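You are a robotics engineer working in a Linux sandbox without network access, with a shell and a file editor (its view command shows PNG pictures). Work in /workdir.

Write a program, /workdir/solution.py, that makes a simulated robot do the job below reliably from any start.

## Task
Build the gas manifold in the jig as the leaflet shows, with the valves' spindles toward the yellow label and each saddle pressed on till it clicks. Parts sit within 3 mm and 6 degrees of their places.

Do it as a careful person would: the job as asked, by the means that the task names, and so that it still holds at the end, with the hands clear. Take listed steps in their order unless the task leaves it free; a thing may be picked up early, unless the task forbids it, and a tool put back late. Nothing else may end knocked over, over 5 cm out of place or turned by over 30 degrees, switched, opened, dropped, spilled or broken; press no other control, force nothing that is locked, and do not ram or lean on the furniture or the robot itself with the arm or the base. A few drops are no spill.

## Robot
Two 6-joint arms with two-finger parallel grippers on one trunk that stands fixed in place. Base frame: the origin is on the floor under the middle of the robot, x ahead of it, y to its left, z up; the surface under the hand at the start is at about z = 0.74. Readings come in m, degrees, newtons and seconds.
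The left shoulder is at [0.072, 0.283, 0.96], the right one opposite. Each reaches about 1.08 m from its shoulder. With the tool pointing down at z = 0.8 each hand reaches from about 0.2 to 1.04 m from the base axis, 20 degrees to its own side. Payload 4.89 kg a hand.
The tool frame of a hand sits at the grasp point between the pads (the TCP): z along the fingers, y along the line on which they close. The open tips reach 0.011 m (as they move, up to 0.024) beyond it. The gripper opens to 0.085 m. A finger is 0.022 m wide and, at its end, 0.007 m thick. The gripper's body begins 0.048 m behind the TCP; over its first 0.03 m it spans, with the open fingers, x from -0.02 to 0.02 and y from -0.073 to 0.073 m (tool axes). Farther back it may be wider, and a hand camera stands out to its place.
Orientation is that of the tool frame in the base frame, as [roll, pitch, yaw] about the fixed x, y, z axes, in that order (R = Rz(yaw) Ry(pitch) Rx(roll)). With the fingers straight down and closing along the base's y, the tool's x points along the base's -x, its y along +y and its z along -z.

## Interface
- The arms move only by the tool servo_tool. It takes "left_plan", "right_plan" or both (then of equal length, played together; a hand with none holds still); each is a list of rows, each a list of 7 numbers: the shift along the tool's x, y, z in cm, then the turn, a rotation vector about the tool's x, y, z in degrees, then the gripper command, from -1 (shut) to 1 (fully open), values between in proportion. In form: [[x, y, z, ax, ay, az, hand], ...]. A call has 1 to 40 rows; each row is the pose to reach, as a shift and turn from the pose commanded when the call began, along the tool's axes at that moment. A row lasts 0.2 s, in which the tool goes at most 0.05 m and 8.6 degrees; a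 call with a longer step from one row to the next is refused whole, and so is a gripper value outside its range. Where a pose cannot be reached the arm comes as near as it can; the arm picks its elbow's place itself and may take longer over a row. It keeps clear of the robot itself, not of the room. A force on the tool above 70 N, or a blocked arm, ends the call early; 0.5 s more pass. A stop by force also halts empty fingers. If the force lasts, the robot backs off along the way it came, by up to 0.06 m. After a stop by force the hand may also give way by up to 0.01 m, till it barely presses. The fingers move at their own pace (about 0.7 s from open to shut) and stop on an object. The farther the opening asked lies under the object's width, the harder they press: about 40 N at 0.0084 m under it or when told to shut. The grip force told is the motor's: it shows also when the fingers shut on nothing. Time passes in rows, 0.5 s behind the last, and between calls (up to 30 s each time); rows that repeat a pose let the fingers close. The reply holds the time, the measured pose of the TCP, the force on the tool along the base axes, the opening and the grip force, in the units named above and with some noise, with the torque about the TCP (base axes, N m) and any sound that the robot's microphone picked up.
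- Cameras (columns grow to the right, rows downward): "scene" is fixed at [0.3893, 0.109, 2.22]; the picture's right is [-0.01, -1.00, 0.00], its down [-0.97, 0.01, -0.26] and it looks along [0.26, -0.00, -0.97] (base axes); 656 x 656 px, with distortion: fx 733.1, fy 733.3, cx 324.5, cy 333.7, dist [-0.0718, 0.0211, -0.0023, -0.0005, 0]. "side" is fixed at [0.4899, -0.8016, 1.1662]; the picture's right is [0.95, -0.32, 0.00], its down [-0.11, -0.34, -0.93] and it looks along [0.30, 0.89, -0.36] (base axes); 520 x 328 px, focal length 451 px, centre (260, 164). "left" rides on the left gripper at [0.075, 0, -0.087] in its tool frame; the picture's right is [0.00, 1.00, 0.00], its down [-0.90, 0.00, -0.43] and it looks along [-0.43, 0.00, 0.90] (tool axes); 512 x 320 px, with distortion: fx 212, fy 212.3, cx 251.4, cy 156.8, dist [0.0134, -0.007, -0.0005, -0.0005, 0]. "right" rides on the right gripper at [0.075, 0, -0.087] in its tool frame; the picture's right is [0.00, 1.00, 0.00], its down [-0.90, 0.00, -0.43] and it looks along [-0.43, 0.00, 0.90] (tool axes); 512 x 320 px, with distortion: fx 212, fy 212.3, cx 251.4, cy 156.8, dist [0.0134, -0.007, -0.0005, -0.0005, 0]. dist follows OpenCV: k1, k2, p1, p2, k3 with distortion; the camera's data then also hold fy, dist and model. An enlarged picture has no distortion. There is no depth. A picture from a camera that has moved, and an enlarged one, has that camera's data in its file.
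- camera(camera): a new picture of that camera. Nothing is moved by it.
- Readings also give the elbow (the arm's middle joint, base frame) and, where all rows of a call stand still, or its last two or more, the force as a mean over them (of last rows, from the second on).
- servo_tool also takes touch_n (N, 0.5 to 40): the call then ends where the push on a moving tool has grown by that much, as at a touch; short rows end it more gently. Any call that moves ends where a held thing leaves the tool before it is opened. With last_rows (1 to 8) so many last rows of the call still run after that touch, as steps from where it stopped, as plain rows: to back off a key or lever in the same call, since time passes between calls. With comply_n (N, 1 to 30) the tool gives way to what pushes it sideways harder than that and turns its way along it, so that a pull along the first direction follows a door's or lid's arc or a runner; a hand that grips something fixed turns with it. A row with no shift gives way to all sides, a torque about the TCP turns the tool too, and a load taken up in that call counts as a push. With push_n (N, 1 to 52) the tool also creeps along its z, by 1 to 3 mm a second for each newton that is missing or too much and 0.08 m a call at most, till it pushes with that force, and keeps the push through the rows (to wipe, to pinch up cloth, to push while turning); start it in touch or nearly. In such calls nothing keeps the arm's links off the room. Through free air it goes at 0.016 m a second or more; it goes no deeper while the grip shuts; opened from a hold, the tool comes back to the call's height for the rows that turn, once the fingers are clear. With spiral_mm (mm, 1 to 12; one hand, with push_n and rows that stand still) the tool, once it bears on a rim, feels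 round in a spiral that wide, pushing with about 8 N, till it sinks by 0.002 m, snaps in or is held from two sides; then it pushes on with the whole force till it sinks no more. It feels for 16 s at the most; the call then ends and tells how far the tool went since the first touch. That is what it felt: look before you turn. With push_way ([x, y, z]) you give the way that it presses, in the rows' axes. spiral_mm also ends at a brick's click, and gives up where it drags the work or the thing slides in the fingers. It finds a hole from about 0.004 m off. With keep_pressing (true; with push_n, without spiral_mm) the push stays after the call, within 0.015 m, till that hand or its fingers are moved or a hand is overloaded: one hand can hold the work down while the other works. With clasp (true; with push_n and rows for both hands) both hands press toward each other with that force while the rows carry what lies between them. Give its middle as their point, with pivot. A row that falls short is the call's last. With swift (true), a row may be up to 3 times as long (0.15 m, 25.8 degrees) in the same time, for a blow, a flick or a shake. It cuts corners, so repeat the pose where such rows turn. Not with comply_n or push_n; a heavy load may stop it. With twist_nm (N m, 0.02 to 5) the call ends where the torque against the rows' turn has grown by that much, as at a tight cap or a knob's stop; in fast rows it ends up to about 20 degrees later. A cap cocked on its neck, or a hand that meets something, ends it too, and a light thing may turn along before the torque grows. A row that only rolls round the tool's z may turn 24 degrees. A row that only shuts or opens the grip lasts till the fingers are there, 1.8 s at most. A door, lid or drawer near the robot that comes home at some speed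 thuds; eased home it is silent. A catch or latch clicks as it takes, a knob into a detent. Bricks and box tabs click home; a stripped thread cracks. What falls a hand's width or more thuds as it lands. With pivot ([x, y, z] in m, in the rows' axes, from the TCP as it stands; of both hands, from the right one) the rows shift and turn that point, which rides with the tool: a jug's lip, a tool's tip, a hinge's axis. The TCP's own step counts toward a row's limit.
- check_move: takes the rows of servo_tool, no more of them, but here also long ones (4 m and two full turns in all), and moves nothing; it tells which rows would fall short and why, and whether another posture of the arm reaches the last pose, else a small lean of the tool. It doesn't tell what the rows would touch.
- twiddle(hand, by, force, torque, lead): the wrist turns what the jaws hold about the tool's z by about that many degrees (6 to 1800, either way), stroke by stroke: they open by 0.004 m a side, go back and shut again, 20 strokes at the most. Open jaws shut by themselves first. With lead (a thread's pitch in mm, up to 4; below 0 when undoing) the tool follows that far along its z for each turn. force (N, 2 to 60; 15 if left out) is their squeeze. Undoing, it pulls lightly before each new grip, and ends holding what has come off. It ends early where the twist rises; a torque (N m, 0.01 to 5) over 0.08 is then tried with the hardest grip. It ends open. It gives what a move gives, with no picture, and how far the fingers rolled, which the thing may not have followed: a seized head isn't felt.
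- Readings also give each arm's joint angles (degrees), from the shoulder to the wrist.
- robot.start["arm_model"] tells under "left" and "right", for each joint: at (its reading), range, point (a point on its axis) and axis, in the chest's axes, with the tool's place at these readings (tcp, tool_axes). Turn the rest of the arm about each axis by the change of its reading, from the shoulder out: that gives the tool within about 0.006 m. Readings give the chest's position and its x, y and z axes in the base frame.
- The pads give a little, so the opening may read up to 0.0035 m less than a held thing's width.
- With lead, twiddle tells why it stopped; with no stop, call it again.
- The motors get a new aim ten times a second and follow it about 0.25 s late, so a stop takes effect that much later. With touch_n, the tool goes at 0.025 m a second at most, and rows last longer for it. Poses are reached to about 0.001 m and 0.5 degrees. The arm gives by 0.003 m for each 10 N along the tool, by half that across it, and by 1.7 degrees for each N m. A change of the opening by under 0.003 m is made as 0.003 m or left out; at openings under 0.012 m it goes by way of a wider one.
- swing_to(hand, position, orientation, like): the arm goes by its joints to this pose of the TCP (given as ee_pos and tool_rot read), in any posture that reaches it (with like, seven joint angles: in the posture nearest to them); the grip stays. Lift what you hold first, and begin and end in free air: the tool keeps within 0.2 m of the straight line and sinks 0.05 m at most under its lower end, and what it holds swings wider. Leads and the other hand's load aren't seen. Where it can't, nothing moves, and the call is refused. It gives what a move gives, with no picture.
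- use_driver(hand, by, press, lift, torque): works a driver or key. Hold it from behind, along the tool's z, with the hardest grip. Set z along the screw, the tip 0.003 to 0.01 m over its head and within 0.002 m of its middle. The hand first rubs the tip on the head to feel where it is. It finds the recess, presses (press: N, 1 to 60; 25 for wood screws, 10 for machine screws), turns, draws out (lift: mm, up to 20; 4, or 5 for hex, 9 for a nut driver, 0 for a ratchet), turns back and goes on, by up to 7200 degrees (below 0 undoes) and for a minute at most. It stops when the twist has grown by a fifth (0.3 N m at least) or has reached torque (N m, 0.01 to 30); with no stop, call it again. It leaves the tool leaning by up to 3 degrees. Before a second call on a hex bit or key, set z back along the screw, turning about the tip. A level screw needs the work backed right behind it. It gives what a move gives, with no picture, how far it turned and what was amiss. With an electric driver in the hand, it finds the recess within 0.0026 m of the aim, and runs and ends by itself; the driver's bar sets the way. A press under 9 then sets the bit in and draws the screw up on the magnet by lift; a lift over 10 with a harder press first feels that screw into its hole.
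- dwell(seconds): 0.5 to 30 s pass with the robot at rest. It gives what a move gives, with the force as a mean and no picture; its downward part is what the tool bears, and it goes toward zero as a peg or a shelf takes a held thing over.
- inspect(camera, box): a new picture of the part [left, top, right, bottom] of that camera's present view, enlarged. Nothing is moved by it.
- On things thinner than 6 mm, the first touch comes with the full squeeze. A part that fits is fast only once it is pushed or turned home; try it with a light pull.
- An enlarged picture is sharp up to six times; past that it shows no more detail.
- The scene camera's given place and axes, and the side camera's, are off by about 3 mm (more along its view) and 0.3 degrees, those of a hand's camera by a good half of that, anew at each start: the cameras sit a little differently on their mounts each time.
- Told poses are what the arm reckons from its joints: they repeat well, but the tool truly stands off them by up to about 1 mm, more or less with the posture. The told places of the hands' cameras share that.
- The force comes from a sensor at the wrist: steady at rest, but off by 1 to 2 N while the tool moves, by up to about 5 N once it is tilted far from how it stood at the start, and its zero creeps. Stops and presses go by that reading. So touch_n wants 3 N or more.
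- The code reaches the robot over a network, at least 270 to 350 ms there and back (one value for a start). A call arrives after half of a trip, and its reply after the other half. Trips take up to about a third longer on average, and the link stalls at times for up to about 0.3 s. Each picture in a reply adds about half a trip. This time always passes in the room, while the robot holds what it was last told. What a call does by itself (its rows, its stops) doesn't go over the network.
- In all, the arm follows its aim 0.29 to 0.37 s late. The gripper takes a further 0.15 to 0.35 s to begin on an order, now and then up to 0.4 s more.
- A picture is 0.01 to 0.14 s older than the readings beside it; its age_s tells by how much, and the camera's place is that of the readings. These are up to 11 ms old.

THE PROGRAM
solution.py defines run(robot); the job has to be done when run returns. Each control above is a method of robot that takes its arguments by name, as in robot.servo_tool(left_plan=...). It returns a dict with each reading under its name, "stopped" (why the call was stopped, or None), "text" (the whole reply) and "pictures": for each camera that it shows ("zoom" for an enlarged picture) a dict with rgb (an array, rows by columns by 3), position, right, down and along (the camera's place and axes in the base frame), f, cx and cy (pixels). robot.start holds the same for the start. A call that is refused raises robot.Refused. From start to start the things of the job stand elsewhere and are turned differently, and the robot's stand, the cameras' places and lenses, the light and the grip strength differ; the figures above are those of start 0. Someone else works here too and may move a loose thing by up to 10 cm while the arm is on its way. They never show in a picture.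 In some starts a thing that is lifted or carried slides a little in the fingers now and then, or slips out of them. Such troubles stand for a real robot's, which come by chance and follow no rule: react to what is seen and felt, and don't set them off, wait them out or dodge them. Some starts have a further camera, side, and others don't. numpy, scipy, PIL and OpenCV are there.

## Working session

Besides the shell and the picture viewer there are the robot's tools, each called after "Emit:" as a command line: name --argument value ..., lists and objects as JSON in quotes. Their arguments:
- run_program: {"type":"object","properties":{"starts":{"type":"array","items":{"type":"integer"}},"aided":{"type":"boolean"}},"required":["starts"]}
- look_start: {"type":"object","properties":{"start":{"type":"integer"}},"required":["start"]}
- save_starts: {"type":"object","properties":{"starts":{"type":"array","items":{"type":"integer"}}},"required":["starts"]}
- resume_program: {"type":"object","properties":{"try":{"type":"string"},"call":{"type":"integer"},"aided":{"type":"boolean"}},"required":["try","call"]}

Start 0 reads:
time_s: 0.0
left_ee_pos: [0.6794, 0.3388, 1.0278]
left_tool_rot: [180.0, 0.0, 179.9]
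left_force: [0.0, 0.0, 0.0]
left_moment: [0.0, 0.0, 0.0]
left_gripper_width: 0.0852
left_grasp_force: 0.1
left_joint angles: [-4.9, 17.8, 0.0, 86.3, 104.1, 90.0, -5.0]
left_elbow: [0.19, 0.4239, 1.3649]
right_ee_pos: [0.6492, -0.3295, 1.0904]
right_tool_rot: [-179.9, 0.0, 179.9]
right_force: [0.0, 0.0, 0.0]
right_moment: [0.0, 0.0, 0.0]
right_gripper_width: 0.0852
right_grasp_force: 0.0
right_joint angles: [-4.2, 12.4, 0.0, 83.8, 96.3, 90.1, -4.1]
right_elbow: [0.1521, -0.42, 1.3749]
chest position: [-0.0002, -0.0002, 0.9602]
chest axes: [[1.0, -0.0002, 0.0], [0.0002, 1.0, 0.0], [0.0, 0.0, 1.0]]
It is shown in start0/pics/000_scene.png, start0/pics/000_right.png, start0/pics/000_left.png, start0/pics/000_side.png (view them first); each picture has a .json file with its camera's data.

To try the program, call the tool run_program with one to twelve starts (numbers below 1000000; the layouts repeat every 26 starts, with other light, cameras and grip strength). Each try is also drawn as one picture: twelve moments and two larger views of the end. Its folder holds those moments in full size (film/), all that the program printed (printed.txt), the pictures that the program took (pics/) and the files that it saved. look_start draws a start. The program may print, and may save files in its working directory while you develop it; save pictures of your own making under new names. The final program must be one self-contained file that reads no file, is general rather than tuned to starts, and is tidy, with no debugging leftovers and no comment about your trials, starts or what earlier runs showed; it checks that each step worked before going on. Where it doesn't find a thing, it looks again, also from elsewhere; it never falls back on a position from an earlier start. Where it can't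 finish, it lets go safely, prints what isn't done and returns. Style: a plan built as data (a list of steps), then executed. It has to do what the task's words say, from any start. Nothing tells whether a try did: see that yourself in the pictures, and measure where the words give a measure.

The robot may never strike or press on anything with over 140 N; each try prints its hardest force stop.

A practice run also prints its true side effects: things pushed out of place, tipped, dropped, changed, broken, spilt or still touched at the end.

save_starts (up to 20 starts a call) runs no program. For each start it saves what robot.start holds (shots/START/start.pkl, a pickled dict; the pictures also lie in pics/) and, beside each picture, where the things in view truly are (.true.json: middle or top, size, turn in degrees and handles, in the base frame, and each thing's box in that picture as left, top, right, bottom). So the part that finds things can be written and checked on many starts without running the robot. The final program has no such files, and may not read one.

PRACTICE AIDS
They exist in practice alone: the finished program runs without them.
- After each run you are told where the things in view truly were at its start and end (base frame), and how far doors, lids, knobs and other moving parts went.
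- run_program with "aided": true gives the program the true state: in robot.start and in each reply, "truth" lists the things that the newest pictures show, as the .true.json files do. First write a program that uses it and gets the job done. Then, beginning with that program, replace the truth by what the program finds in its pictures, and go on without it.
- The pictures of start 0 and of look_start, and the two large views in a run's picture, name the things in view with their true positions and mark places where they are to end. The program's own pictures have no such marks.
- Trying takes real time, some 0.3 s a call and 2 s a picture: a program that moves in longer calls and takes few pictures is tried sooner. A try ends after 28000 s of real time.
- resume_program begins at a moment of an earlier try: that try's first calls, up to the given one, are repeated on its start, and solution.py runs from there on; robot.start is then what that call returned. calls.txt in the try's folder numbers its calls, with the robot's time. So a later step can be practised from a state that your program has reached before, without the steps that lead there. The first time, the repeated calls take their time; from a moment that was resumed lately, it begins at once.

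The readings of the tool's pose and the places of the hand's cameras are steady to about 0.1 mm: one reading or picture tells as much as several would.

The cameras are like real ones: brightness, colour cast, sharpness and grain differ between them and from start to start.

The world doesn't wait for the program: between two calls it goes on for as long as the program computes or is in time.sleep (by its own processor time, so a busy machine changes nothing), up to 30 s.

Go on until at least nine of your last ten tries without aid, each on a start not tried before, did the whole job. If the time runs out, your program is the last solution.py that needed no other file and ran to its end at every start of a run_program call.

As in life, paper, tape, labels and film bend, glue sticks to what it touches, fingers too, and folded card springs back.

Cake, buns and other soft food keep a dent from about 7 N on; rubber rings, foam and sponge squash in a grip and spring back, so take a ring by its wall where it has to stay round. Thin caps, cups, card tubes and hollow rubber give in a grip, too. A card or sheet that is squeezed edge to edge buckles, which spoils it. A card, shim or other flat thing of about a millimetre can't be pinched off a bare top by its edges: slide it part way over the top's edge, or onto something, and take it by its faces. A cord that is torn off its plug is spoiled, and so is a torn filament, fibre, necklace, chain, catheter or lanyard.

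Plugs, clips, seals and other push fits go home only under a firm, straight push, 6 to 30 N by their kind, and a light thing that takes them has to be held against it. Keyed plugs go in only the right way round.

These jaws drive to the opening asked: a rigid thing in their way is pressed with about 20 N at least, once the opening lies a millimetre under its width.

```bash
cd /workdir; ls -laR . | head -50; for f in start0/pics/*.json; do echo $f; cat $f; echo; done
```

```text
.:
total 16
drwxr-xr-x  4 agent agent 4096 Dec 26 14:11 .
drwxr-xr-x 22 root  root  4096 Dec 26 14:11 ..
drwxr-xr-x  2 agent agent 4096 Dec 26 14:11 pics
drwxr-xr-x  3 agent agent 4096 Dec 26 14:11 start0

./pics:
total 8
drwxr-xr-x 2 agent agent 4096 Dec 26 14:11 .
drwxr-xr-x 4 agent agent 4096 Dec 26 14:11 ..

./start0:
total 12
drwxr-xr-x 3 agent agent 4096 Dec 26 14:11 .
drwxr-xr-x 4 agent agent 4096 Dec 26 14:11 ..
drwxr-xr-x 2 agent agent 4096 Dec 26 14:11 pics

./start0/pics:
total 1328
drwxr-xr-x 2 agent agent   4096 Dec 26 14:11 .
drwxr-xr-x 3 agent agent   4096 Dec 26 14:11 ..
-rw-r--r-- 1 agent agent    274 Jan  1  1970 000_left.json
-rw-r--r-- 1 agent agent 228990 Jan  1  1970 000_left.png
-rw-r--r-- 1 agent agent    275 Jan  1  1970 000_right.json
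-rw-r--r-- 1 agent agent 211445 Jan  1  1970 000_right.png
-rw-r--r-- 1 agent agent    273 Jan  1  1970 000_scene.json
-rw-r--r-- 1 agent agent 580058 Jan  1  1970 000_scene.png
-rw-r--r-- 1 agent agent    195 Jan  1  1970 000_side.json
-rw-r--r-- 1 agent agent 307537 Jan  1  1970 000_side.png
start0/pics/000_left.json
{"position": [0.6035, 0.3384, 1.1149], "right": [0.0007, 1.0, -0.002], "down": [0.9024, 0.0002, 0.4309], "along": [0.4309, -0.0021, -0.9024], "f": 212.0, "cx": 251.4, "cy": 156.8, "fy": 212.3, "dist": [0.0134, -0.007, -0.0005, -0.0005, 0], "model": "radial", "age_s": 0.032}
start0/pics/000_right.json
{"position": [0.5734, -0.3292, 1.178], "right": [0.002, 1.0, -0.0032], "down": [0.9025, -0.0004, 0.4307], "along": [0.4307, -0.0037, -0.9025], "f": 212.0, "cx": 251.4, "cy": 156.8, "fy": 212.3, "dist": [0.0134, -0.007, -0.0005, -0.0005, 0], "model": "radial", "age_s": 0.043}
start0/pics/000_scene.json
{"position": [0.3893, 0.109, 2.22], "right": [-0.0115, -0.9999, 0.0], "down": [-0.966, 0.0111, -0.2584], "along": [0.2584, -0.003, -0.966], "f": 733.1, "cx": 324.5, "cy": 333.7, "fy": 733.3, "dist": [-0.0718, 0.0211, -0.0023, -0.0005, 0], "model": "radial", "age_s": 0.046}
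start0/pics/000_side.json
{"position": [0.4899, -0.8016, 1.1662], "right": [0.9474, -0.32, 0.0], "down": [-0.114, -0.3374, -0.9344], "along": [0.299, 0.8853, -0.3561], "f": 450.6, "cx": 260.0, "cy": 164.0, "age_s": 0.039}
```

View /workdir/start0/pics/000_scene.png

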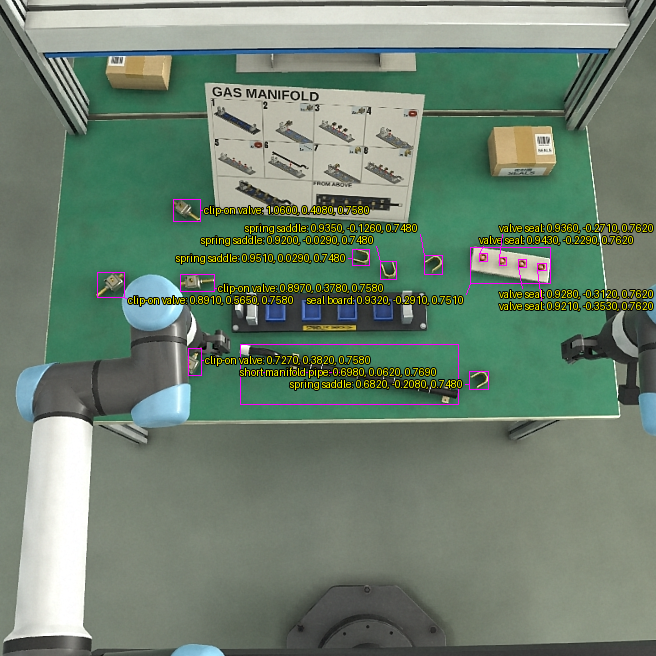

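View /workdir/start0/pics/000_right.png

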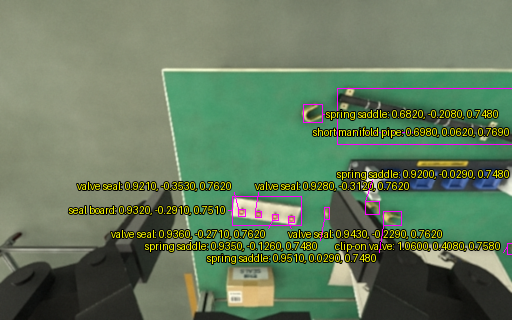

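View /workdir/start0/pics/000_left.png

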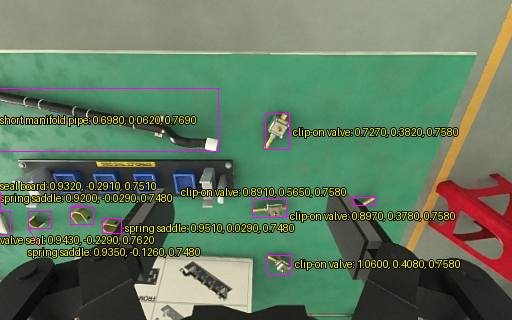

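View /workdir/start0/pics/000_side.png

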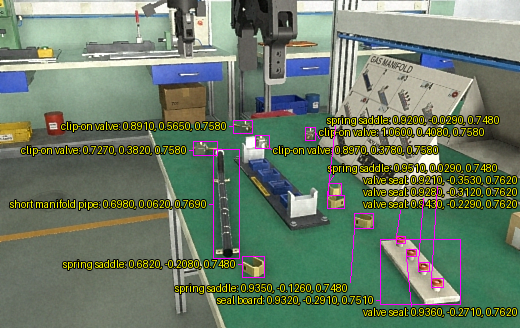

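Emit:
save_starts --starts '[0,1,2,3,4,5,6,7,8,9,10,11,12]'

```text
shots/0: start.pkl, pics/000_scene.true.json, pics/000_right.true.json, pics/000_left.true.json, pics/000_side.true.json
shots/1: start.pkl, pics/000_scene.true.json, pics/000_right.true.json, pics/000_left.true.json, pics/000_side.true.json
shots/2: start.pkl, pics/000_scene.true.json, pics/000_right.true.json, pics/000_left.true.json, pics/000_side.true.json
shots/3: start.pkl, pics/000_scene.true.json, pics/000_right.true.json, pics/000_left.true.json, pics/000_side.true.json
shots/4: start.pkl, pics/000_scene.true.json, pics/000_right.true.json, pics/000_left.true.json, pics/000_side.true.json
shots/5: start.pkl, pics/000_scene.true.json, pics/000_right.true.json, pics/000_left.true.json, pics/000_side.true.json
shots/6: start.pkl, pics/000_scene.true.json, pics/000_right.true.json, pics/000_left.true.json, pics/000_side.true.json
shots/7: start.pkl, pics/000_scene.true.json, pics/000_right.true.json, pics/000_left.true.json, pics/000_side.true.json
shots/8: start.pkl, pics/000_scene.true.json, pics/000_right.true.json, pics/000_left.true.json, pics/000_side.true.json
shots/9: start.pkl, pics/000_scene.true.json, pics/000_right.true.json, pics/000_left.true.json, pics/000_side.true.json
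shots/10: start.pkl, pics/000_scene.true.json, pics/000_right.true.json, pics/000_left.true.json, pics/000_side.true.json
shots/11: start.pkl, pics/000_scene.true.json, pics/000_right.true.json, pics/000_left.true.json, pics/000_side.true.json
shots/12: start.pkl, pics/000_scene.true.json, pics/000_right.true.json, pics/000_left.true.json, pics/000_side.true.json
```

```bash
cd /workdir; cat > solution.py <<'EOF'
import numpy as np
from PIL import Image
def run(robot):
    print(robot.start.keys())
    for k,v in robot.start.items():
        if k not in('pictures',): print(k, v)
    boxes={'l1':[200,80,315,150],'l2':[310,85,425,155],'l3':[205,135,320,225],'l4':[305,135,420,225],'lall':[195,75,435,230],
     'jig':[225,280,435,350],'jigl':[225,280,335,350],'jigr':[325,280,435,350],'pipe':[235,335,465,410],'pipel':[235,335,345,410],'piper':[355,345,465,420],'board':[460,230,560,300],'sad':[345,235,455,300],'val':[165,255,225,305]}
    for n,b in boxes.items():
        r=robot.inspect(camera='scene',box=b)
        p=r['pictures']['zoom']
        print(n,{k:v for k,v in p.items() if k!='rgb'},p['rgb'].shape, r['time_s'])
        Image.fromarray(p['rgb']).save('z_%s.png'%n)
    boxes={'sl':[330,60,490,200],'sjig':[230,125,340,235],'spipe':[195,140,285,285],'sboard':[370,225,470,310],'ssad':[315,175,385,240], 'sval':[185,115,275,165]}
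    for n,b in boxes.items():
        r=robot.inspect(camera='side',box=b)
        p=r['pictures']['zoom']
        Image.fromarray(p['rgb']).save('z_%s.png'%n)
    print(r['text'])
EOF
nproc; free -g; python3 -c "import cv2,scipy,numpy,sys;print(cv2.__version__,scipy.__version__,numpy.__version__,sys.version)"; pip list 2>/dev/null
```

```text
2
               total        used        free      shared  buff/cache   available
Mem:               3           0           3           0           0           3
Swap:              0           0           0
4.12.0 1.16.1 2.3.5 3.13.15 (main, Aug  5 2026, 12:25:43) [GCC 15.3.0]
```

Emit:
run_program --starts '[0]' --aided true

```text
start 0: the program crashed; ended at 1 s after 1 calls; force stops 0; side effects: none; picture: runs/002_start0/film.png
truly, at the start (base frame, m): short manifold pipe middle [0.698, 0.062, 0.769], turned 78.0 degrees; clip-on valve middle [1.06, 0.408, 0.758], turned -36.0 degrees; valve seal middle [0.943, -0.229, 0.762], turned -100.0 degrees; clip-on valve middle [0.727, 0.382, 0.758], turned 63.0 degrees; valve seal middle [0.936, -0.271, 0.762], turned -100.0 degrees; clip-on valve middle [0.891, 0.565, 0.758], turned -138.0 degrees; valve seal middle [0.928, -0.312, 0.762], turned -100.0 degrees; clip-on valve middle [0.897, 0.378, 0.758], turned 7.0 degrees; valve seal middle [0.921, -0.353, 0.762], turned -100.0 degrees; spring saddle middle [0.682, -0.208, 0.748], turned 107.0 degrees; spring saddle middle [0.951, 0.029, 0.748], turned 62.0 degrees; spring saddle middle [0.92, -0.029, 0.748], turned 4.0 degrees; spring saddle middle [0.935, -0.126, 0.748], turned 115.0 degrees; seal board middle [0.932, -0.291, 0.751], turned -100.0 degrees
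truly, at the end (base frame, m): short manifold pipe middle [0.698, 0.062, 0.769], turned 78.0 degrees; clip-on valve middle [1.06, 0.408, 0.758], turned -36.0 degrees; valve seal middle [0.943, -0.229, 0.762], turned -100.0 degrees; clip-on valve middle [0.727, 0.382, 0.758], turned 63.0 degrees; valve seal middle [0.936, -0.271, 0.762], turned -100.0 degrees; clip-on valve middle [0.891, 0.565, 0.758], turned -138.0 degrees; valve seal middle [0.928, -0.312, 0.762], turned -100.0 degrees; clip-on valve middle [0.897, 0.378, 0.758], turned 7.0 degrees; valve seal middle [0.921, -0.353, 0.762], turned -100.0 degrees; spring saddle middle [0.682, -0.208, 0.748], turned 107.0 degrees; spring saddle middle [0.951, 0.029, 0.748], turned 62.0 degrees; spring saddle middle [0.92, -0.029, 0.748], turned 4.0 degrees; spring saddle middle [0.935, -0.126, 0.748], turned 115.0 degrees; seal board middle [0.932, -0.291, 0.751], turned -100.0 degrees
p_z': [0.74, 0.756]}, {'name': 'spring saddle', 'centre': [0.951, 0.029, 0.748], 'size': [0.016, 0.026, 0.031], 'yaw': 62.0, 'tilt': 90, 'foot_top_z': [0.74, 0.756]}, {'name': 'spring saddle', 'centre': [0.92, -0.029, 0.748], 'size': [0.016, 0.026, 0.031], 'yaw': 4.0, 'tilt': 90, 'foot_top_z': [0.74, 0.756]}, {'name': 'spring saddle', 'centre': [0.935, -0.126, 0.748], 'size': [0.016, 0.026, 0.031], 'yaw': 115.0, 'tilt': 90, 'foot_top_z': [0.74, 0.756]}, {'name': 'seal board', 'centre': [0.932, -0.291, 0.751], 'size': [0.168, 0.056, 0.022], 'yaw': -100.0, 'tilt': 0, 'foot_top_z': [0.74, 0.762]}]
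arm_model {'left': {'at': [-4.94, 17.77, 0.0, 86.29, 104.07, 90.0, -4.99], 'range': [[-170.0, 170.0], [-95.0, 112.0], [0.0, 0.0], [2.0, 164.0], [-66.0, 273.0], [-170.0, 170.0], [-175.0, 175.0]], 'point': [[0.06, 0.42, 0.0], [0.0719, 0.2825, 0.0], [0.0719, 0.2825, 0.0], [0.1898, 0.4242, 0.4047], [0.5687, 0.4569, 0.3096], [0.5796, 0.3304, 0.3096], [0.6793, 0.339, 0.2096]], 'axis': [[0.0, 0.0, -1.0], [-0.086, 0.9963, 0.0], [0.0, 0.0, 0.0], [-0.086, 0.9963, 0.0], [0.086, -0.9963, 0.0], [0.9963, 0.086, 0.0004], [-0.0004, 0.0, 1.0]], 'slides': [False, False, False, False, False, False, False], 'tcp': [0.6793, 0.339, 0.0675], 'tool_axes': [[-1.0, 0.0009, -0.0004], [0.0009, 1.0, 0.0], [0.0004, 0.0, -1.0]]}, 'right': {'at': [-4.22, 12.43, 0.0, 83.8, 96.25, 90.07, -4.11], 'range': [[-170.0, 170.0], [-95.0, 112.0], [0.0, 0.0], [2.0, 164.0], [-66.0, 273.0], [-170.0, 170.0], [-175.0, 175.0]], 'point': [[0.06, -0.42, 0.0], [0.0702, -0.2824, 0.0], [0.0702, -0.2824, 0.0], [0.1518, -0.4198, 0.415], [0.5404, -0.4485, 0.3725], [0.5498, -0.3218, 0.3725], [0.6495, -0.3293, 0.2725]], 'axis': [[0.0, 0.0, 1.0], [0.0737, 0.9973, 0.0], [0.0, 0.0, 0.0], [0.0737, 0.9973, 0.0], [-0.0737, -0.9973, 0.0], [-0.9973, 0.0737, -0.0003], [0.0003, -0.0013, -1.0]], 'slides': [False, False, False, False, False, False, False], 'tcp': [0.6496, -0.3295, 0.1305], 'tool_axes': [[-1.0, 0.002, -0.0003], [0.002, 1.0, -0.0013], [0.0003, -0.0013, -1.0]]}}
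Traceback (most recent call last):
  File "solution.py", line 12, in run
    print(n,{k:v for k,v in p.items() if k!='rgb'},p['rgb'].shape, r['time_s'])
                                                                   ~^^^^^^^^^^
KeyError: 'time_s'
```

```bash
cd /workdir; ls -R runs | head -30; cat runs/002_start0/printed.txt | cut -c1-3000; cat shots/0/pics/000_scene.true.json; sed -i "s/, r\['time_s'\])/, r.keys())/" solution.py
```

```text
runs:
002_start0

runs/002_start0:
calls.txt
film
film.png
pics
printed.txt
solution.py

runs/002_start0/film:
00_0s.png
01_0s.png
02_0s.png
03_0s.png
04_0s.png
05_0s.png
06_1s.png
07_1s.png
08_1s.png
09_1s.png
10_1s.png
11_1s.png

runs/002_start0/pics:
000_left.json
000_left.png
000_right.json
000_right.png
dict_keys(['stopped', 'text', 'time_s', 'left_ee_pos', 'left_tool_rot', 'left_force', 'left_moment', 'left_gripper_width', 'left_grasp_force', 'left_joint angles', 'left_elbow', 'right_ee_pos', 'right_tool_rot', 'right_force', 'right_moment', 'right_gripper_width', 'right_grasp_force', 'right_joint angles', 'right_elbow', 'chest position', 'chest axes', 'truth', 'pictures', 'arm_model'])
stopped None
text time_s: 0.0
left_ee_pos: [0.6794, 0.3388, 1.0278]
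left_tool_rot: [180.0, 0.0, 179.9]
left_force: [0.0, 0.0, 0.0]
left_moment: [0.0, 0.0, 0.0]
left_gripper_width: 0.0852
left_grasp_force: 0.1
left_joint angles: [-4.9, 17.8, 0.0, 86.3, 104.1, 90.0, -5.0]
left_elbow: [0.19, 0.4239, 1.3649]
right_ee_pos: [0.6492, -0.3295, 1.0904]
right_tool_rot: [-179.9, 0.0, 179.9]
right_force: [0.0, 0.0, 0.0]
right_moment: [0.0, 0.0, 0.0]
right_gripper_width: 0.0852
right_grasp_force: 0.0
right_joint angles: [-4.2, 12.4, 0.0, 83.8, 96.3, 90.1, -4.1]
right_elbow: [0.1521, -0.42, 1.3749]
chest position: [-0.0002, -0.0002, 0.9602]
chest axes: [[1.0, -0.0002, 0.0], [0.0002, 1.0, 0.0], [0.0, 0.0, 1.0]]
time_s 0.0
left_ee_pos [0.6794, 0.3388, 1.0278]
left_tool_rot [180.0, 0.0, 179.9]
left_force [0.0, 0.0, 0.0]
left_moment [0.0, 0.0, 0.0]
left_gripper_width 0.0852
left_grasp_force 0.1
left_joint angles [-4.9, 17.8, 0.0, 86.3, 104.1, 90.0, -5.0]
left_elbow [0.19, 0.4239, 1.3649]
right_ee_pos [0.6492, -0.3295, 1.0904]
right_tool_rot [-179.9, 0.0, 179.9]
right_force [0.0, 0.0, 0.0]
right_moment [0.0, 0.0, 0.0]
right_gripper_width 0.0852
right_grasp_force 0.0
right_joint angles [-4.2, 12.4, 0.0, 83.8, 96.3, 90.1, -4.1]
right_elbow [0.1521, -0.42, 1.3749]
chest position [-0.0002, -0.0002, 0.9602]
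chest axes [[1.0, -0.0002, 0.0], [0.0002, 1.0, 0.0], [0.0, 0.0, 1.0]]
truth [{'name': 'short manifold pipe', 'centre': [0.698, 0.062, 0.769], 'size': [0.45, 0.04, 0.06], 'yaw': 78.0, 'tilt': 0, 'foot_top_z': [0.739, 0.799]}, {'name': 'clip-on valve', 'centre': [1.06, 0.408, 0.758], 'size': [0.026, 0.07, 0.036], 'yaw': -36.0, 'tilt': 0, 'foot_top_z': [0.74, 0.776]}, {'name': 'valve seal', 'centre': [0.943, -0.229, 0.762], 'size': [0.016, 0.015, 0.005], 'yaw': -100.0, 'tilt': 0, 'foot_top_z': [0.76, 0.765]}, {'name': 'clip-on valve', 'centre': [0.727, 0.382, 0.758], 'size': [0.026, 0.07, 0.036], 'yaw': 63.0, 'tilt': 0, 'foot_top_z': [0.74, 0.776]}, {'name': 'valve seal', 'centre': [0.936, -0.271, 0.762], 'size': [0.016, 0.015, 0.005], 'yaw': -100.0, 'tilt': 0, 'foot_top_z': [0.76, 0.765]}, {'name': 'clip-on valve', 'centre': [0.891, 0.565, 0.758], 'size': [0.026, 0.07, 0.036], 'yaw': -138.0, 'tilt': 0, 'foot_top_z': [0.74, 0.776]}, {'name': 'valve seal', 'centre': [0.928, -0.312, 0.762], 'size': [0.016, 0.015, 0.005], 'yaw': -100.0, 'tilt': 0, 'foot_top_z': [0.76, 0.765]}, {'name': 'clip-on valve', 'centre': [0.897, 0.378, 0.758], 'size': [0.026, 0.07, 0.036], 'yaw': 7.0, 'tilt': 0, 'foot_top_z': [0.74, 0.776]}, {'name': 'valve seal', 'centre': [0.921, -0.353, 0.762], 'size': [0.016, 0.015, 0.005], 'yaw': -100.0, 'tilt': 0, 'foot_top_z': [0.76, 0.765]}, {'name': 'spring saddle', 'centre': [0.682, -0.208, 0.748], 'size': [0.016, 0.026, 0.031], 'yaw': 107.0, 'tilt': 90, 'foot_top_z': [0.74, 0.756]}, {'name': 'spring saddle', 'centre': [0.951, 0.029, 0.748], 'size': [0.016, 0.026, 0.031], 'yaw': 62.0, 'tilt': 90, 'foot_top_z': [0.74, 0.756]}, {'name': 'spring saddle', 'centre': [0.92, -0.029, 0.748], 'size': [0.016, 0.026, 0.031], 'yaw': 4.0, 'tilt': 90, 'foot_top_z': [0.74,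 0.756]}, {'name': 'spring saddle', 'centre': [0.935, -0.126, 0.748], 'size': [0.016, 0.026, 0.031], 'yaw': 115.0, 'tilt': 90, 'foot_top_z': [0.74, 0.756]}, {'name': 'seal board', 'centre': [0.932, -0.291, 0.751], 'size': [0.168, 0.056, 0.022], 'yaw': -100.0, 'tilt': 0, 'foot_top_z': [0.74, 0.762]}]
arm_model {'left': {'at': [-4.94, 17.77, 0.0, 86.29, 104.07, 90.0, -4.99], 'range': [[-170.0, 170.0], [-95.0, 112.0], [0.0, 0.0], [2.0, 164.0], [-66.0, 273.0], [-170.0, 170.0], [-175.0, 175.0]], 'point': [[0.06, 0.42, 0.0], [0.0719, 0.2825, 0.0], [0.0719, 0.2825, 0.0], [0.1898, 0.4242, 0.4047], [0.5687, 0.4569, 0.3096], [0.5796, 0.3304, 0.3096], [0.6793, 0.339, 0.2096]], 'axis': [[0.0, 0.0, -1.0], [-0.086, 0.9963, 0.0], [0.0, 0.0, 0.0], [-0.086, 0.9963, 0.0], [0.086, -0.9963, 0.0], [0.9963, 0.086, 0.0004], [-0.0004, 0.0, 1.0]], 'slides': [False, False, False, False, False, False, False], 'tcp': [0.6793, 0.339, 0.0675], 'tool_axes': [[-1.0, 0.0009, -0.0004], [0.0009, 1.0, 0.0], [0.0004, 0.0, -1.0]]}, 'right': {'at': [-4.22, 12.43, 0.0, 83.8, 96.25, 90.07, -4.11], 'range': [[-170.0, 170.0], [-95.0, 112.0], [0.0, 0.0], [2.0, 164.0], [-66.0, 273.0], [-170.0, 170.0], [-175.0, 175.0]], 'point': [[0.06, -0.42, 0.0], [0.0702, -0.2824, 0.0], [0.0702, -0.2824, 0.0], [0.1518, -0.4198, 0.415], [0.5404, -0.4485, 0.3725], [0.5498, -0.3218, 0.3725], [0.6495, -0.3293, 0.2725]], 'axis': [[0.0, 0.0, 1.0], [0.0737, 0.9973, 0.0], [0.0, 0.0, 0.0], [0.0737, 0.9973, 0.0], [-0.0737, -0.9973, 0.0], [-0.9973, 0.0737, -0.0003], [0.0003, -0.0013, -1.0]], 'slides': [False, False, False, False, False, False, False], 'tcp': [0.6496, -0.3295, 0.1305], 'tool_axes': [[-1.0, 0.002, -0.0003], [0.002, 1.0, -0.0013], [0.0003, -0.0013, -1.0]]}}
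Traceback (most recent call last):
  File "solution.py", line 12, in run
    print(n,{k:v for k,v in p.items() if k!='rgb'},p['rgb'].shape, r['time_s'])
                                                                   ~^^^^^^^^^^
KeyError: 'time_s'
{"time_s": 0.0, "things": [{"name": "short manifold pipe", "centre": [0.698, 0.062, 0.769], "size": [0.45, 0.04, 0.06], "yaw": 78.0, "tilt": 0, "foot_top_z": [0.739, 0.799], "box": [240, 344, 458, 404]}, {"name": "clip-on valve", "centre": [1.06, 0.408, 0.758], "size": [0.026, 0.07, 0.036], "yaw": -36.0, "tilt": 0, "foot_top_z": [0.74, 0.776], "box": [173, 199, 200, 221]}, {"name": "valve seal", "centre": [0.943, -0.229, 0.762], "size": [0.016, 0.015, 0.005], "yaw": -100.0, "tilt": 0, "foot_top_z": [0.76, 0.765], "box": [479, 253, 487, 261]}, {"name": "clip-on valve", "centre": [0.727, 0.382, 0.758], "size": [0.026, 0.07, 0.036], "yaw": 63.0, "tilt": 0, "foot_top_z": [0.74, 0.776], "box": [188, 348, 201, 375]}, {"name": "valve seal", "centre": [0.936, -0.271, 0.762], "size": [0.016, 0.015, 0.005], "yaw": -100.0, "tilt": 0, "foot_top_z": [0.76, 0.765], "box": [499, 257, 506, 265]}, {"name": "clip-on valve", "centre": [0.891, 0.565, 0.758], "size": [0.026, 0.07, 0.036], "yaw": -138.0, "tilt": 0, "foot_top_z": [0.74, 0.776], "box": [97, 272, 124, 297]}, {"name": "valve seal", "centre": [0.928, -0.312, 0.762], "size": [0.016, 0.015, 0.005], "yaw": -100.0, "tilt": 0, "foot_top_z": [0.76, 0.765], "box": [518, 259, 526, 267]}, {"name": "clip-on valve", "centre": [0.897, 0.378, 0.758], "size": [0.026, 0.07, 0.036], "yaw": 7.0, "tilt": 0, "foot_top_z": [0.74, 0.776], "box": [180, 274, 214, 291]}, {"name": "valve seal", "centre": [0.921, -0.353, 0.762], "size": [0.016, 0.015, 0.005], "yaw": -100.0, "tilt": 0, "foot_top_z": [0.76, 0.765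], "box": [537, 263, 546, 270]}, {"name": "spring saddle", "centre": [0.682, -0.208, 0.748], "size": [0.016, 0.026, 0.031], "yaw": 107.0, "tilt": 90, "foot_top_z": [0.74, 0.756], "box": [469, 371, 488, 389]}, {"name": "spring saddle", "centre": [0.951, 0.029, 0.748], "size": [0.016, 0.026, 0.031], "yaw": 62.0, "tilt": 90, "foot_top_z": [0.74, 0.756], "box": [352, 249, 369, 265]}, {"name": "spring saddle", "centre": [0.92, -0.029, 0.748], "size": [0.016, 0.026, 0.031], "yaw": 4.0, "tilt": 90, "foot_top_z": [0.74, 0.756], "box": [380, 261, 396, 279]}, {"name": "spring saddle", "centre": [0.935, -0.126, 0.748], "size": [0.016, 0.026, 0.031], "yaw": 115.0, "tilt": 90, "foot_top_z": [0.74, 0.756], "box": [424, 255, 442, 274]}, {"name": "seal board", "centre": [0.932, -0.291, 0.751], "size": [0.168, 0.056, 0.022], "yaw": -100.0, "tilt": 0, "foot_top_z": [0.74, 0.762], "box": [470, 247, 550, 283]}]}
```

Emit:
run_program --starts '[0]' --aided true

```text
start 0: the program ran to its end; ended at 14 s after 20 calls; force stops 0; side effects: none; picture: runs/003_start0/film.png
truly, at the start (base frame, m): short manifold pipe middle [0.698, 0.062, 0.769], turned 78.0 degrees; clip-on valve middle [1.06, 0.408, 0.758], turned -36.0 degrees; valve seal middle [0.943, -0.229, 0.762], turned -100.0 degrees; clip-on valve middle [0.727, 0.382, 0.758], turned 63.0 degrees; valve seal middle [0.936, -0.271, 0.762], turned -100.0 degrees; clip-on valve middle [0.891, 0.565, 0.758], turned -138.0 degrees; valve seal middle [0.928, -0.312, 0.762], turned -100.0 degrees; clip-on valve middle [0.897, 0.378, 0.758], turned 7.0 degrees; valve seal middle [0.921, -0.353, 0.762], turned -100.0 degrees; spring saddle middle [0.682, -0.208, 0.748], turned 107.0 degrees; spring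 saddle middle [0.951, 0.029, 0.748], turned 62.0 degrees; spring saddle middle [0.92, -0.029, 0.748], turned 4.0 degrees; spring saddle middle [0.935, -0.126, 0.748], turned 115.0 degrees; seal board middle [0.932, -0.291, 0.751], turned -100.0 degrees
truly, at the end (base frame, m): short manifold pipe middle [0.698, 0.062, 0.769], turned 78.0 degrees; clip-on valve middle [1.06, 0.408, 0.758], turned -36.0 degrees; valve seal middle [0.943, -0.229, 0.762], turned -100.0 degrees; clip-on valve middle [0.727, 0.382, 0.758], turned 63.0 degrees; valve seal middle [0.936, -0.271, 0.762], turned -100.0 degrees; clip-on valve middle [0.891, 0.565, 0.758], turned -138.0 degrees; valve seal middle [0.928, -0.312, 0.762], turned -100.0 degrees; clip-on valve middle [0.897, 0.378, 0.758], turned 7.0 degrees; valve seal middle [0.921, -0.353, 0.762], turned -100.0 degrees; spring saddle middle [0.682, -0.208, 0.748], turned 107.0 degrees; spring saddle middle [0.951, 0.029, 0.748], turned 62.0 degrees; spring saddle middle [0.92, -0.029, 0.748], turned 4.0 degrees; spring saddle middle [0.935, -0.126, 0.748], turned 115.0 degrees; seal board middle [0.932, -0.291, 0.751], turned -100.0 degrees
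.109 , 2.22  ]), 'right': array([-0.0115, -0.9999,  0.    ]), 'down': array([-0.966 ,  0.0111, -0.2584]), 'along': array([ 0.2584, -0.003 , -0.966 ]), 'f': 4364.6, 'cx': -3.2, 'cy': 439.2, 'age_s': 0.038} (656, 656, 3) dict_keys(['stopped', 'text', '5.95 times; it has an f, cx and cy of its own', 'truth', 'pictures'])
pipe {'position': array([0.3893, 0.109 , 2.22  ]), 'right': array([-0.0115, -0.9999,  0.    ]), 'down': array([-0.966 ,  0.0111, -0.2584]), 'along': array([ 0.2584, -0.003 , -0.966 ]), 'f': 2083.8, 'cx': 254.9, 'cy': 217.1, 'age_s': 0.038} (656, 656, 3) dict_keys(['stopped', 'text', '2.84 times; it has an f, cx and cy of its own', 'truth', 'pictures'])
pipel {'position': array([0.3893, 0.109 , 2.22  ]), 'right': array([-0.0115, -0.9999,  0.    ]), 'down': array([-0.966 ,  0.0111, -0.2584]), 'along': array([ 0.2584, -0.003 , -0.966 ]), 'f': 4361.2, 'cx': 533.5, 'cy': 96.5, 'age_s': 0.038} (656, 656, 3) dict_keys(['stopped', 'text', '5.95 times; it has an f, cx and cy of its own', 'truth', 'pictures'])
piper {'position': array([0.3893, 0.109 , 2.22  ]), 'right': array([-0.0115, -0.9999,  0.    ]), 'down': array([-0.966 ,  0.0111, -0.2584]), 'along': array([ 0.2584, -0.003 , -0.966 ]), 'f': 4347.8, 'cx': -181.3, 'cy': 37.0, 'age_s': 0.025} (656, 656, 3) dict_keys(['stopped', 'text', '5.93 times; it has an f, cx and cy of its own', 'truth', 'pictures'])
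board {'position': array([0.3893, 0.109 , 2.22  ]), 'right': array([-0.0115, -0.9999,  0.    ]), 'down': array([-0.966 ,  0.0111, -0.2584]), 'along': array([ 0.2584, -0.003 , -0.966 ]), 'f': 4727.7, 'cx': -876.1, 'cy': 773.0, 'age_s': 0.035} (656, 656, 3) dict_keys(['stopped', 'text', '6.45 times; it has an f, cx and cy of its own', 'truth', 'pictures'])
sad {'position': array([0.3893, 0.109 , 2.22  ]), 'right': array([-0.0115, -0.9999,  0.    ]), 'down': array([-0.966 ,  0.0111, -0.2584]), 'along': array([ 0.2584, -0.003 , -0.966 ]), 'f': 4354.5, 'cx': -121.7, 'cy': 721.7, 'age_s': 0.055} (656, 656, 3) dict_keys(['stopped', 'text', '5.94 times; it has an f, cx and cy of its own', 'truth', 'pictures'])
val {'position': array([0.3893, 0.109 , 2.22  ]), 'right': array([-0.0115, -0.9999,  0.    ]), 'down': array([-0.966 ,  0.0111, -0.2584]), 'along': array([ 0.2584, -0.003 , -0.966 ]), 'f': 7959.0, 'cx': 1737.3, 'cy': 911.8, 'age_s': 0.031} (656, 656, 3) dict_keys(['stopped', 'text', '10.86 times; it has an f, cx and cy of its own', 'truth', 'pictures'])
5.78 times; it has an f, cx and cy of its own
```

```bash
cd /workdir; ls . runs/003_start0 runs/003_start0/pics; cat runs/003_start0/calls.txt | head -30
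```

```text
.:
pics
runs
shots
solution.py
start0

runs/003_start0:
calls.txt
film
film.png
pics
printed.txt
solution.py
z_board.png
z_jig.png
z_jigl.png
z_jigr.png
z_l1.png
z_l2.png
z_l3.png
z_l4.png
z_lall.png
z_pipe.png
z_pipel.png
z_piper.png
z_sad.png
z_sboard.png
z_sjig.png
z_sl.png
z_spipe.png
z_ssad.png
z_sval.png
z_val.png

runs/003_start0/pics:
000_left.json
000_left.png
000_right.json
000_right.png
000_scene.json
000_scene.png
000_side.json
000_side.png
001_zoom.json
001_zoom.png
002_zoom.json
002_zoom.png
003_zoom.json
003_zoom.png
004_zoom.json
004_zoom.png
005_zoom.json
005_zoom.png
006_zoom.json
006_zoom.png
007_zoom.json
007_zoom.png
008_zoom.json
008_zoom.png
010_zoom.json
010_zoom.png
011_zoom.json
011_zoom.png
012_zoom.json
012_zoom.png
013_zoom.json
013_zoom.png
014_zoom.json
014_zoom.png
015_zoom.json
015_zoom.png
016_zoom.json
016_zoom.png
018_zoom.json
018_zoom.png
019_zoom.json
019_zoom.png
020_zoom.json
020_zoom.png
021_zoom.json
021_zoom.png
022_zoom.json
022_zoom.png
1 0.2 s inspect
2 0.9 s inspect
3 1.6 s inspect
4 2.3 s inspect
5 3.0 s inspect
6 3.7 s inspect
7 4.4 s inspect
8 5.2 s inspect
9 5.9 s inspect
10 6.6 s inspect
11 7.4 s inspect
12 8.1 s inspect
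13 8.9 s inspect
14 9.6 s inspect
15 10.3 s inspect
16 10.9 s inspect
17 11.5 s inspect
18 12.1 s inspect
19 12.7 s inspect
20 13.2 s inspect
```

View /workdir/runs/003_start0/z_lall.png

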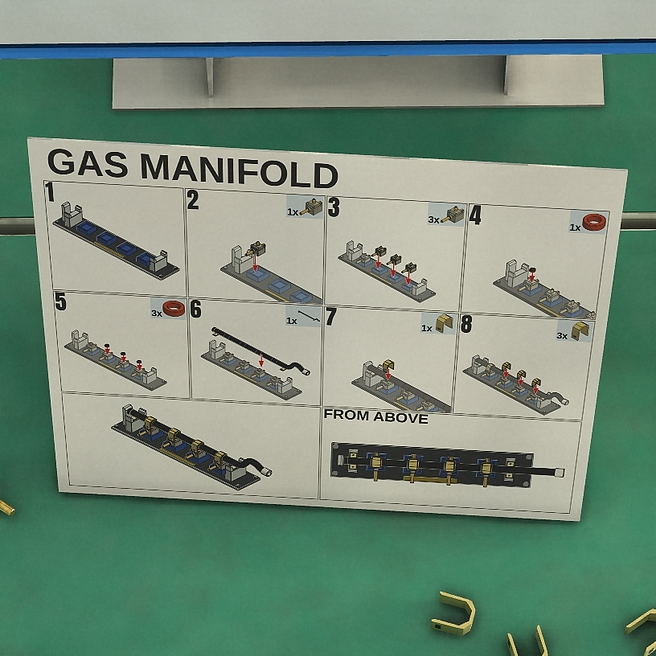

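View /workdir/runs/003_start0/z_l1.png

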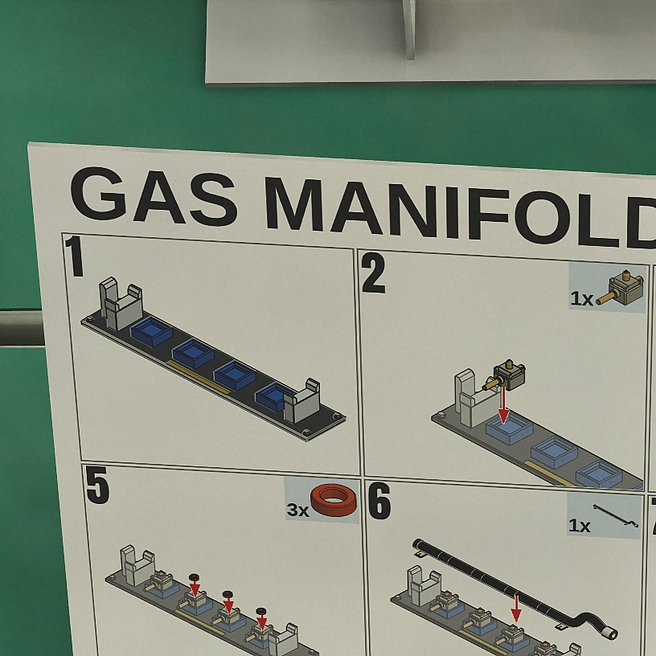

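View /workdir/runs/003_start0/z_l2.png

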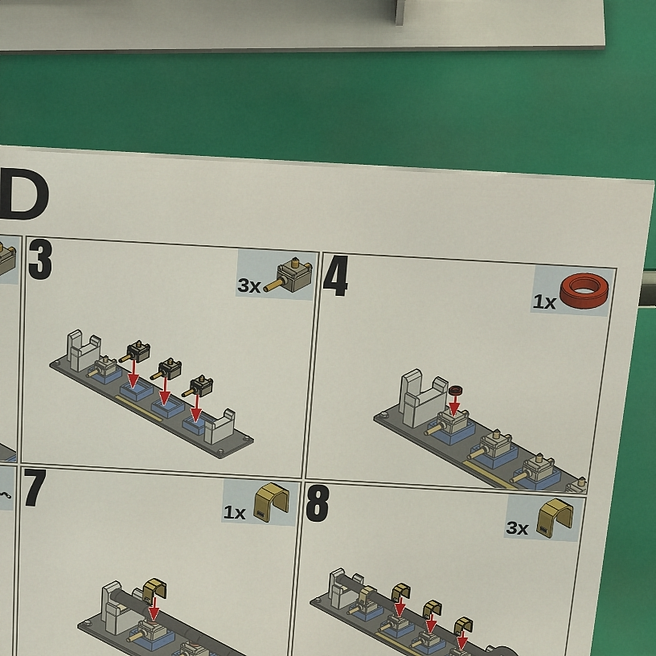

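View /workdir/runs/003_start0/z_l3.png

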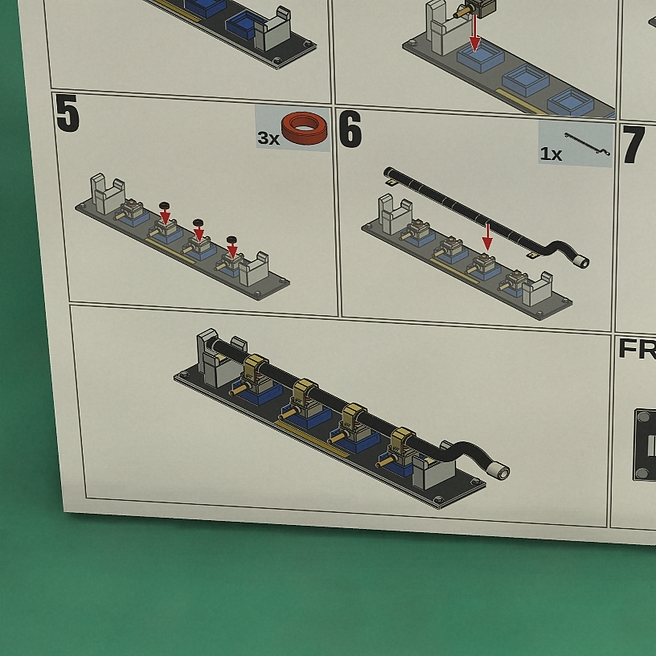

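View /workdir/runs/003_start0/z_l4.png

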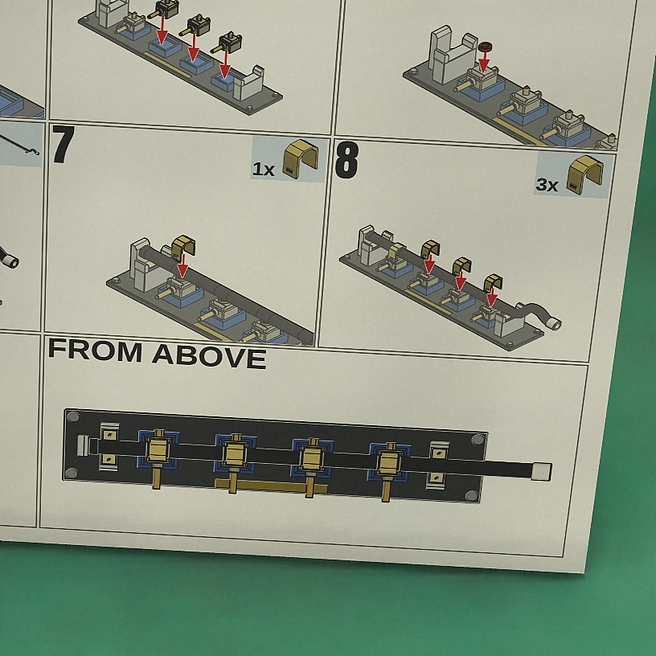

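```bash
cd /workdir; cat > mont.py <<'EOF'
import sys
from PIL import Image
def mont(files,out,cols=2,w=None):
    ims=[Image.open(f).convert('RGB') if isinstance(f,str) else Image.fromarray(f) for f in files]
    if w: ims=[i.resize((w,int(i.height*w/i.width)),Image.LANCZOS) for i in ims]
    W=max(i.width for i in ims);H=max(i.height for i in ims)
    rows=(len(ims)+cols-1)//cols
    m=Image.new('RGB',(W*cols,H*rows))
    for k,i in enumerate(ims): m.paste(i,((k%cols)*W,(k//cols)*H))
    m.save(out)
if __name__=='__main__':
    mont(sys.argv[4:],sys.argv[1],int(sys.argv[2]),int(sys.argv[3]) or None)
EOF
mkdir -p v; cd runs/003_start0; python3 ../../mont.py ../../v/a.png 2 0 z_jigl.png z_jigr.png z_pipel.png z_piper.png;  python3 ../../mont.py ../../v/b.png 2 0 z_board.png z_sad.png z_val.png z_sjig.png; python3 ../../mont.py ../../v/c.png 2 0 z_spipe.png z_sboard.png z_ssad.png z_sval.png
```

```text
(no output)
```

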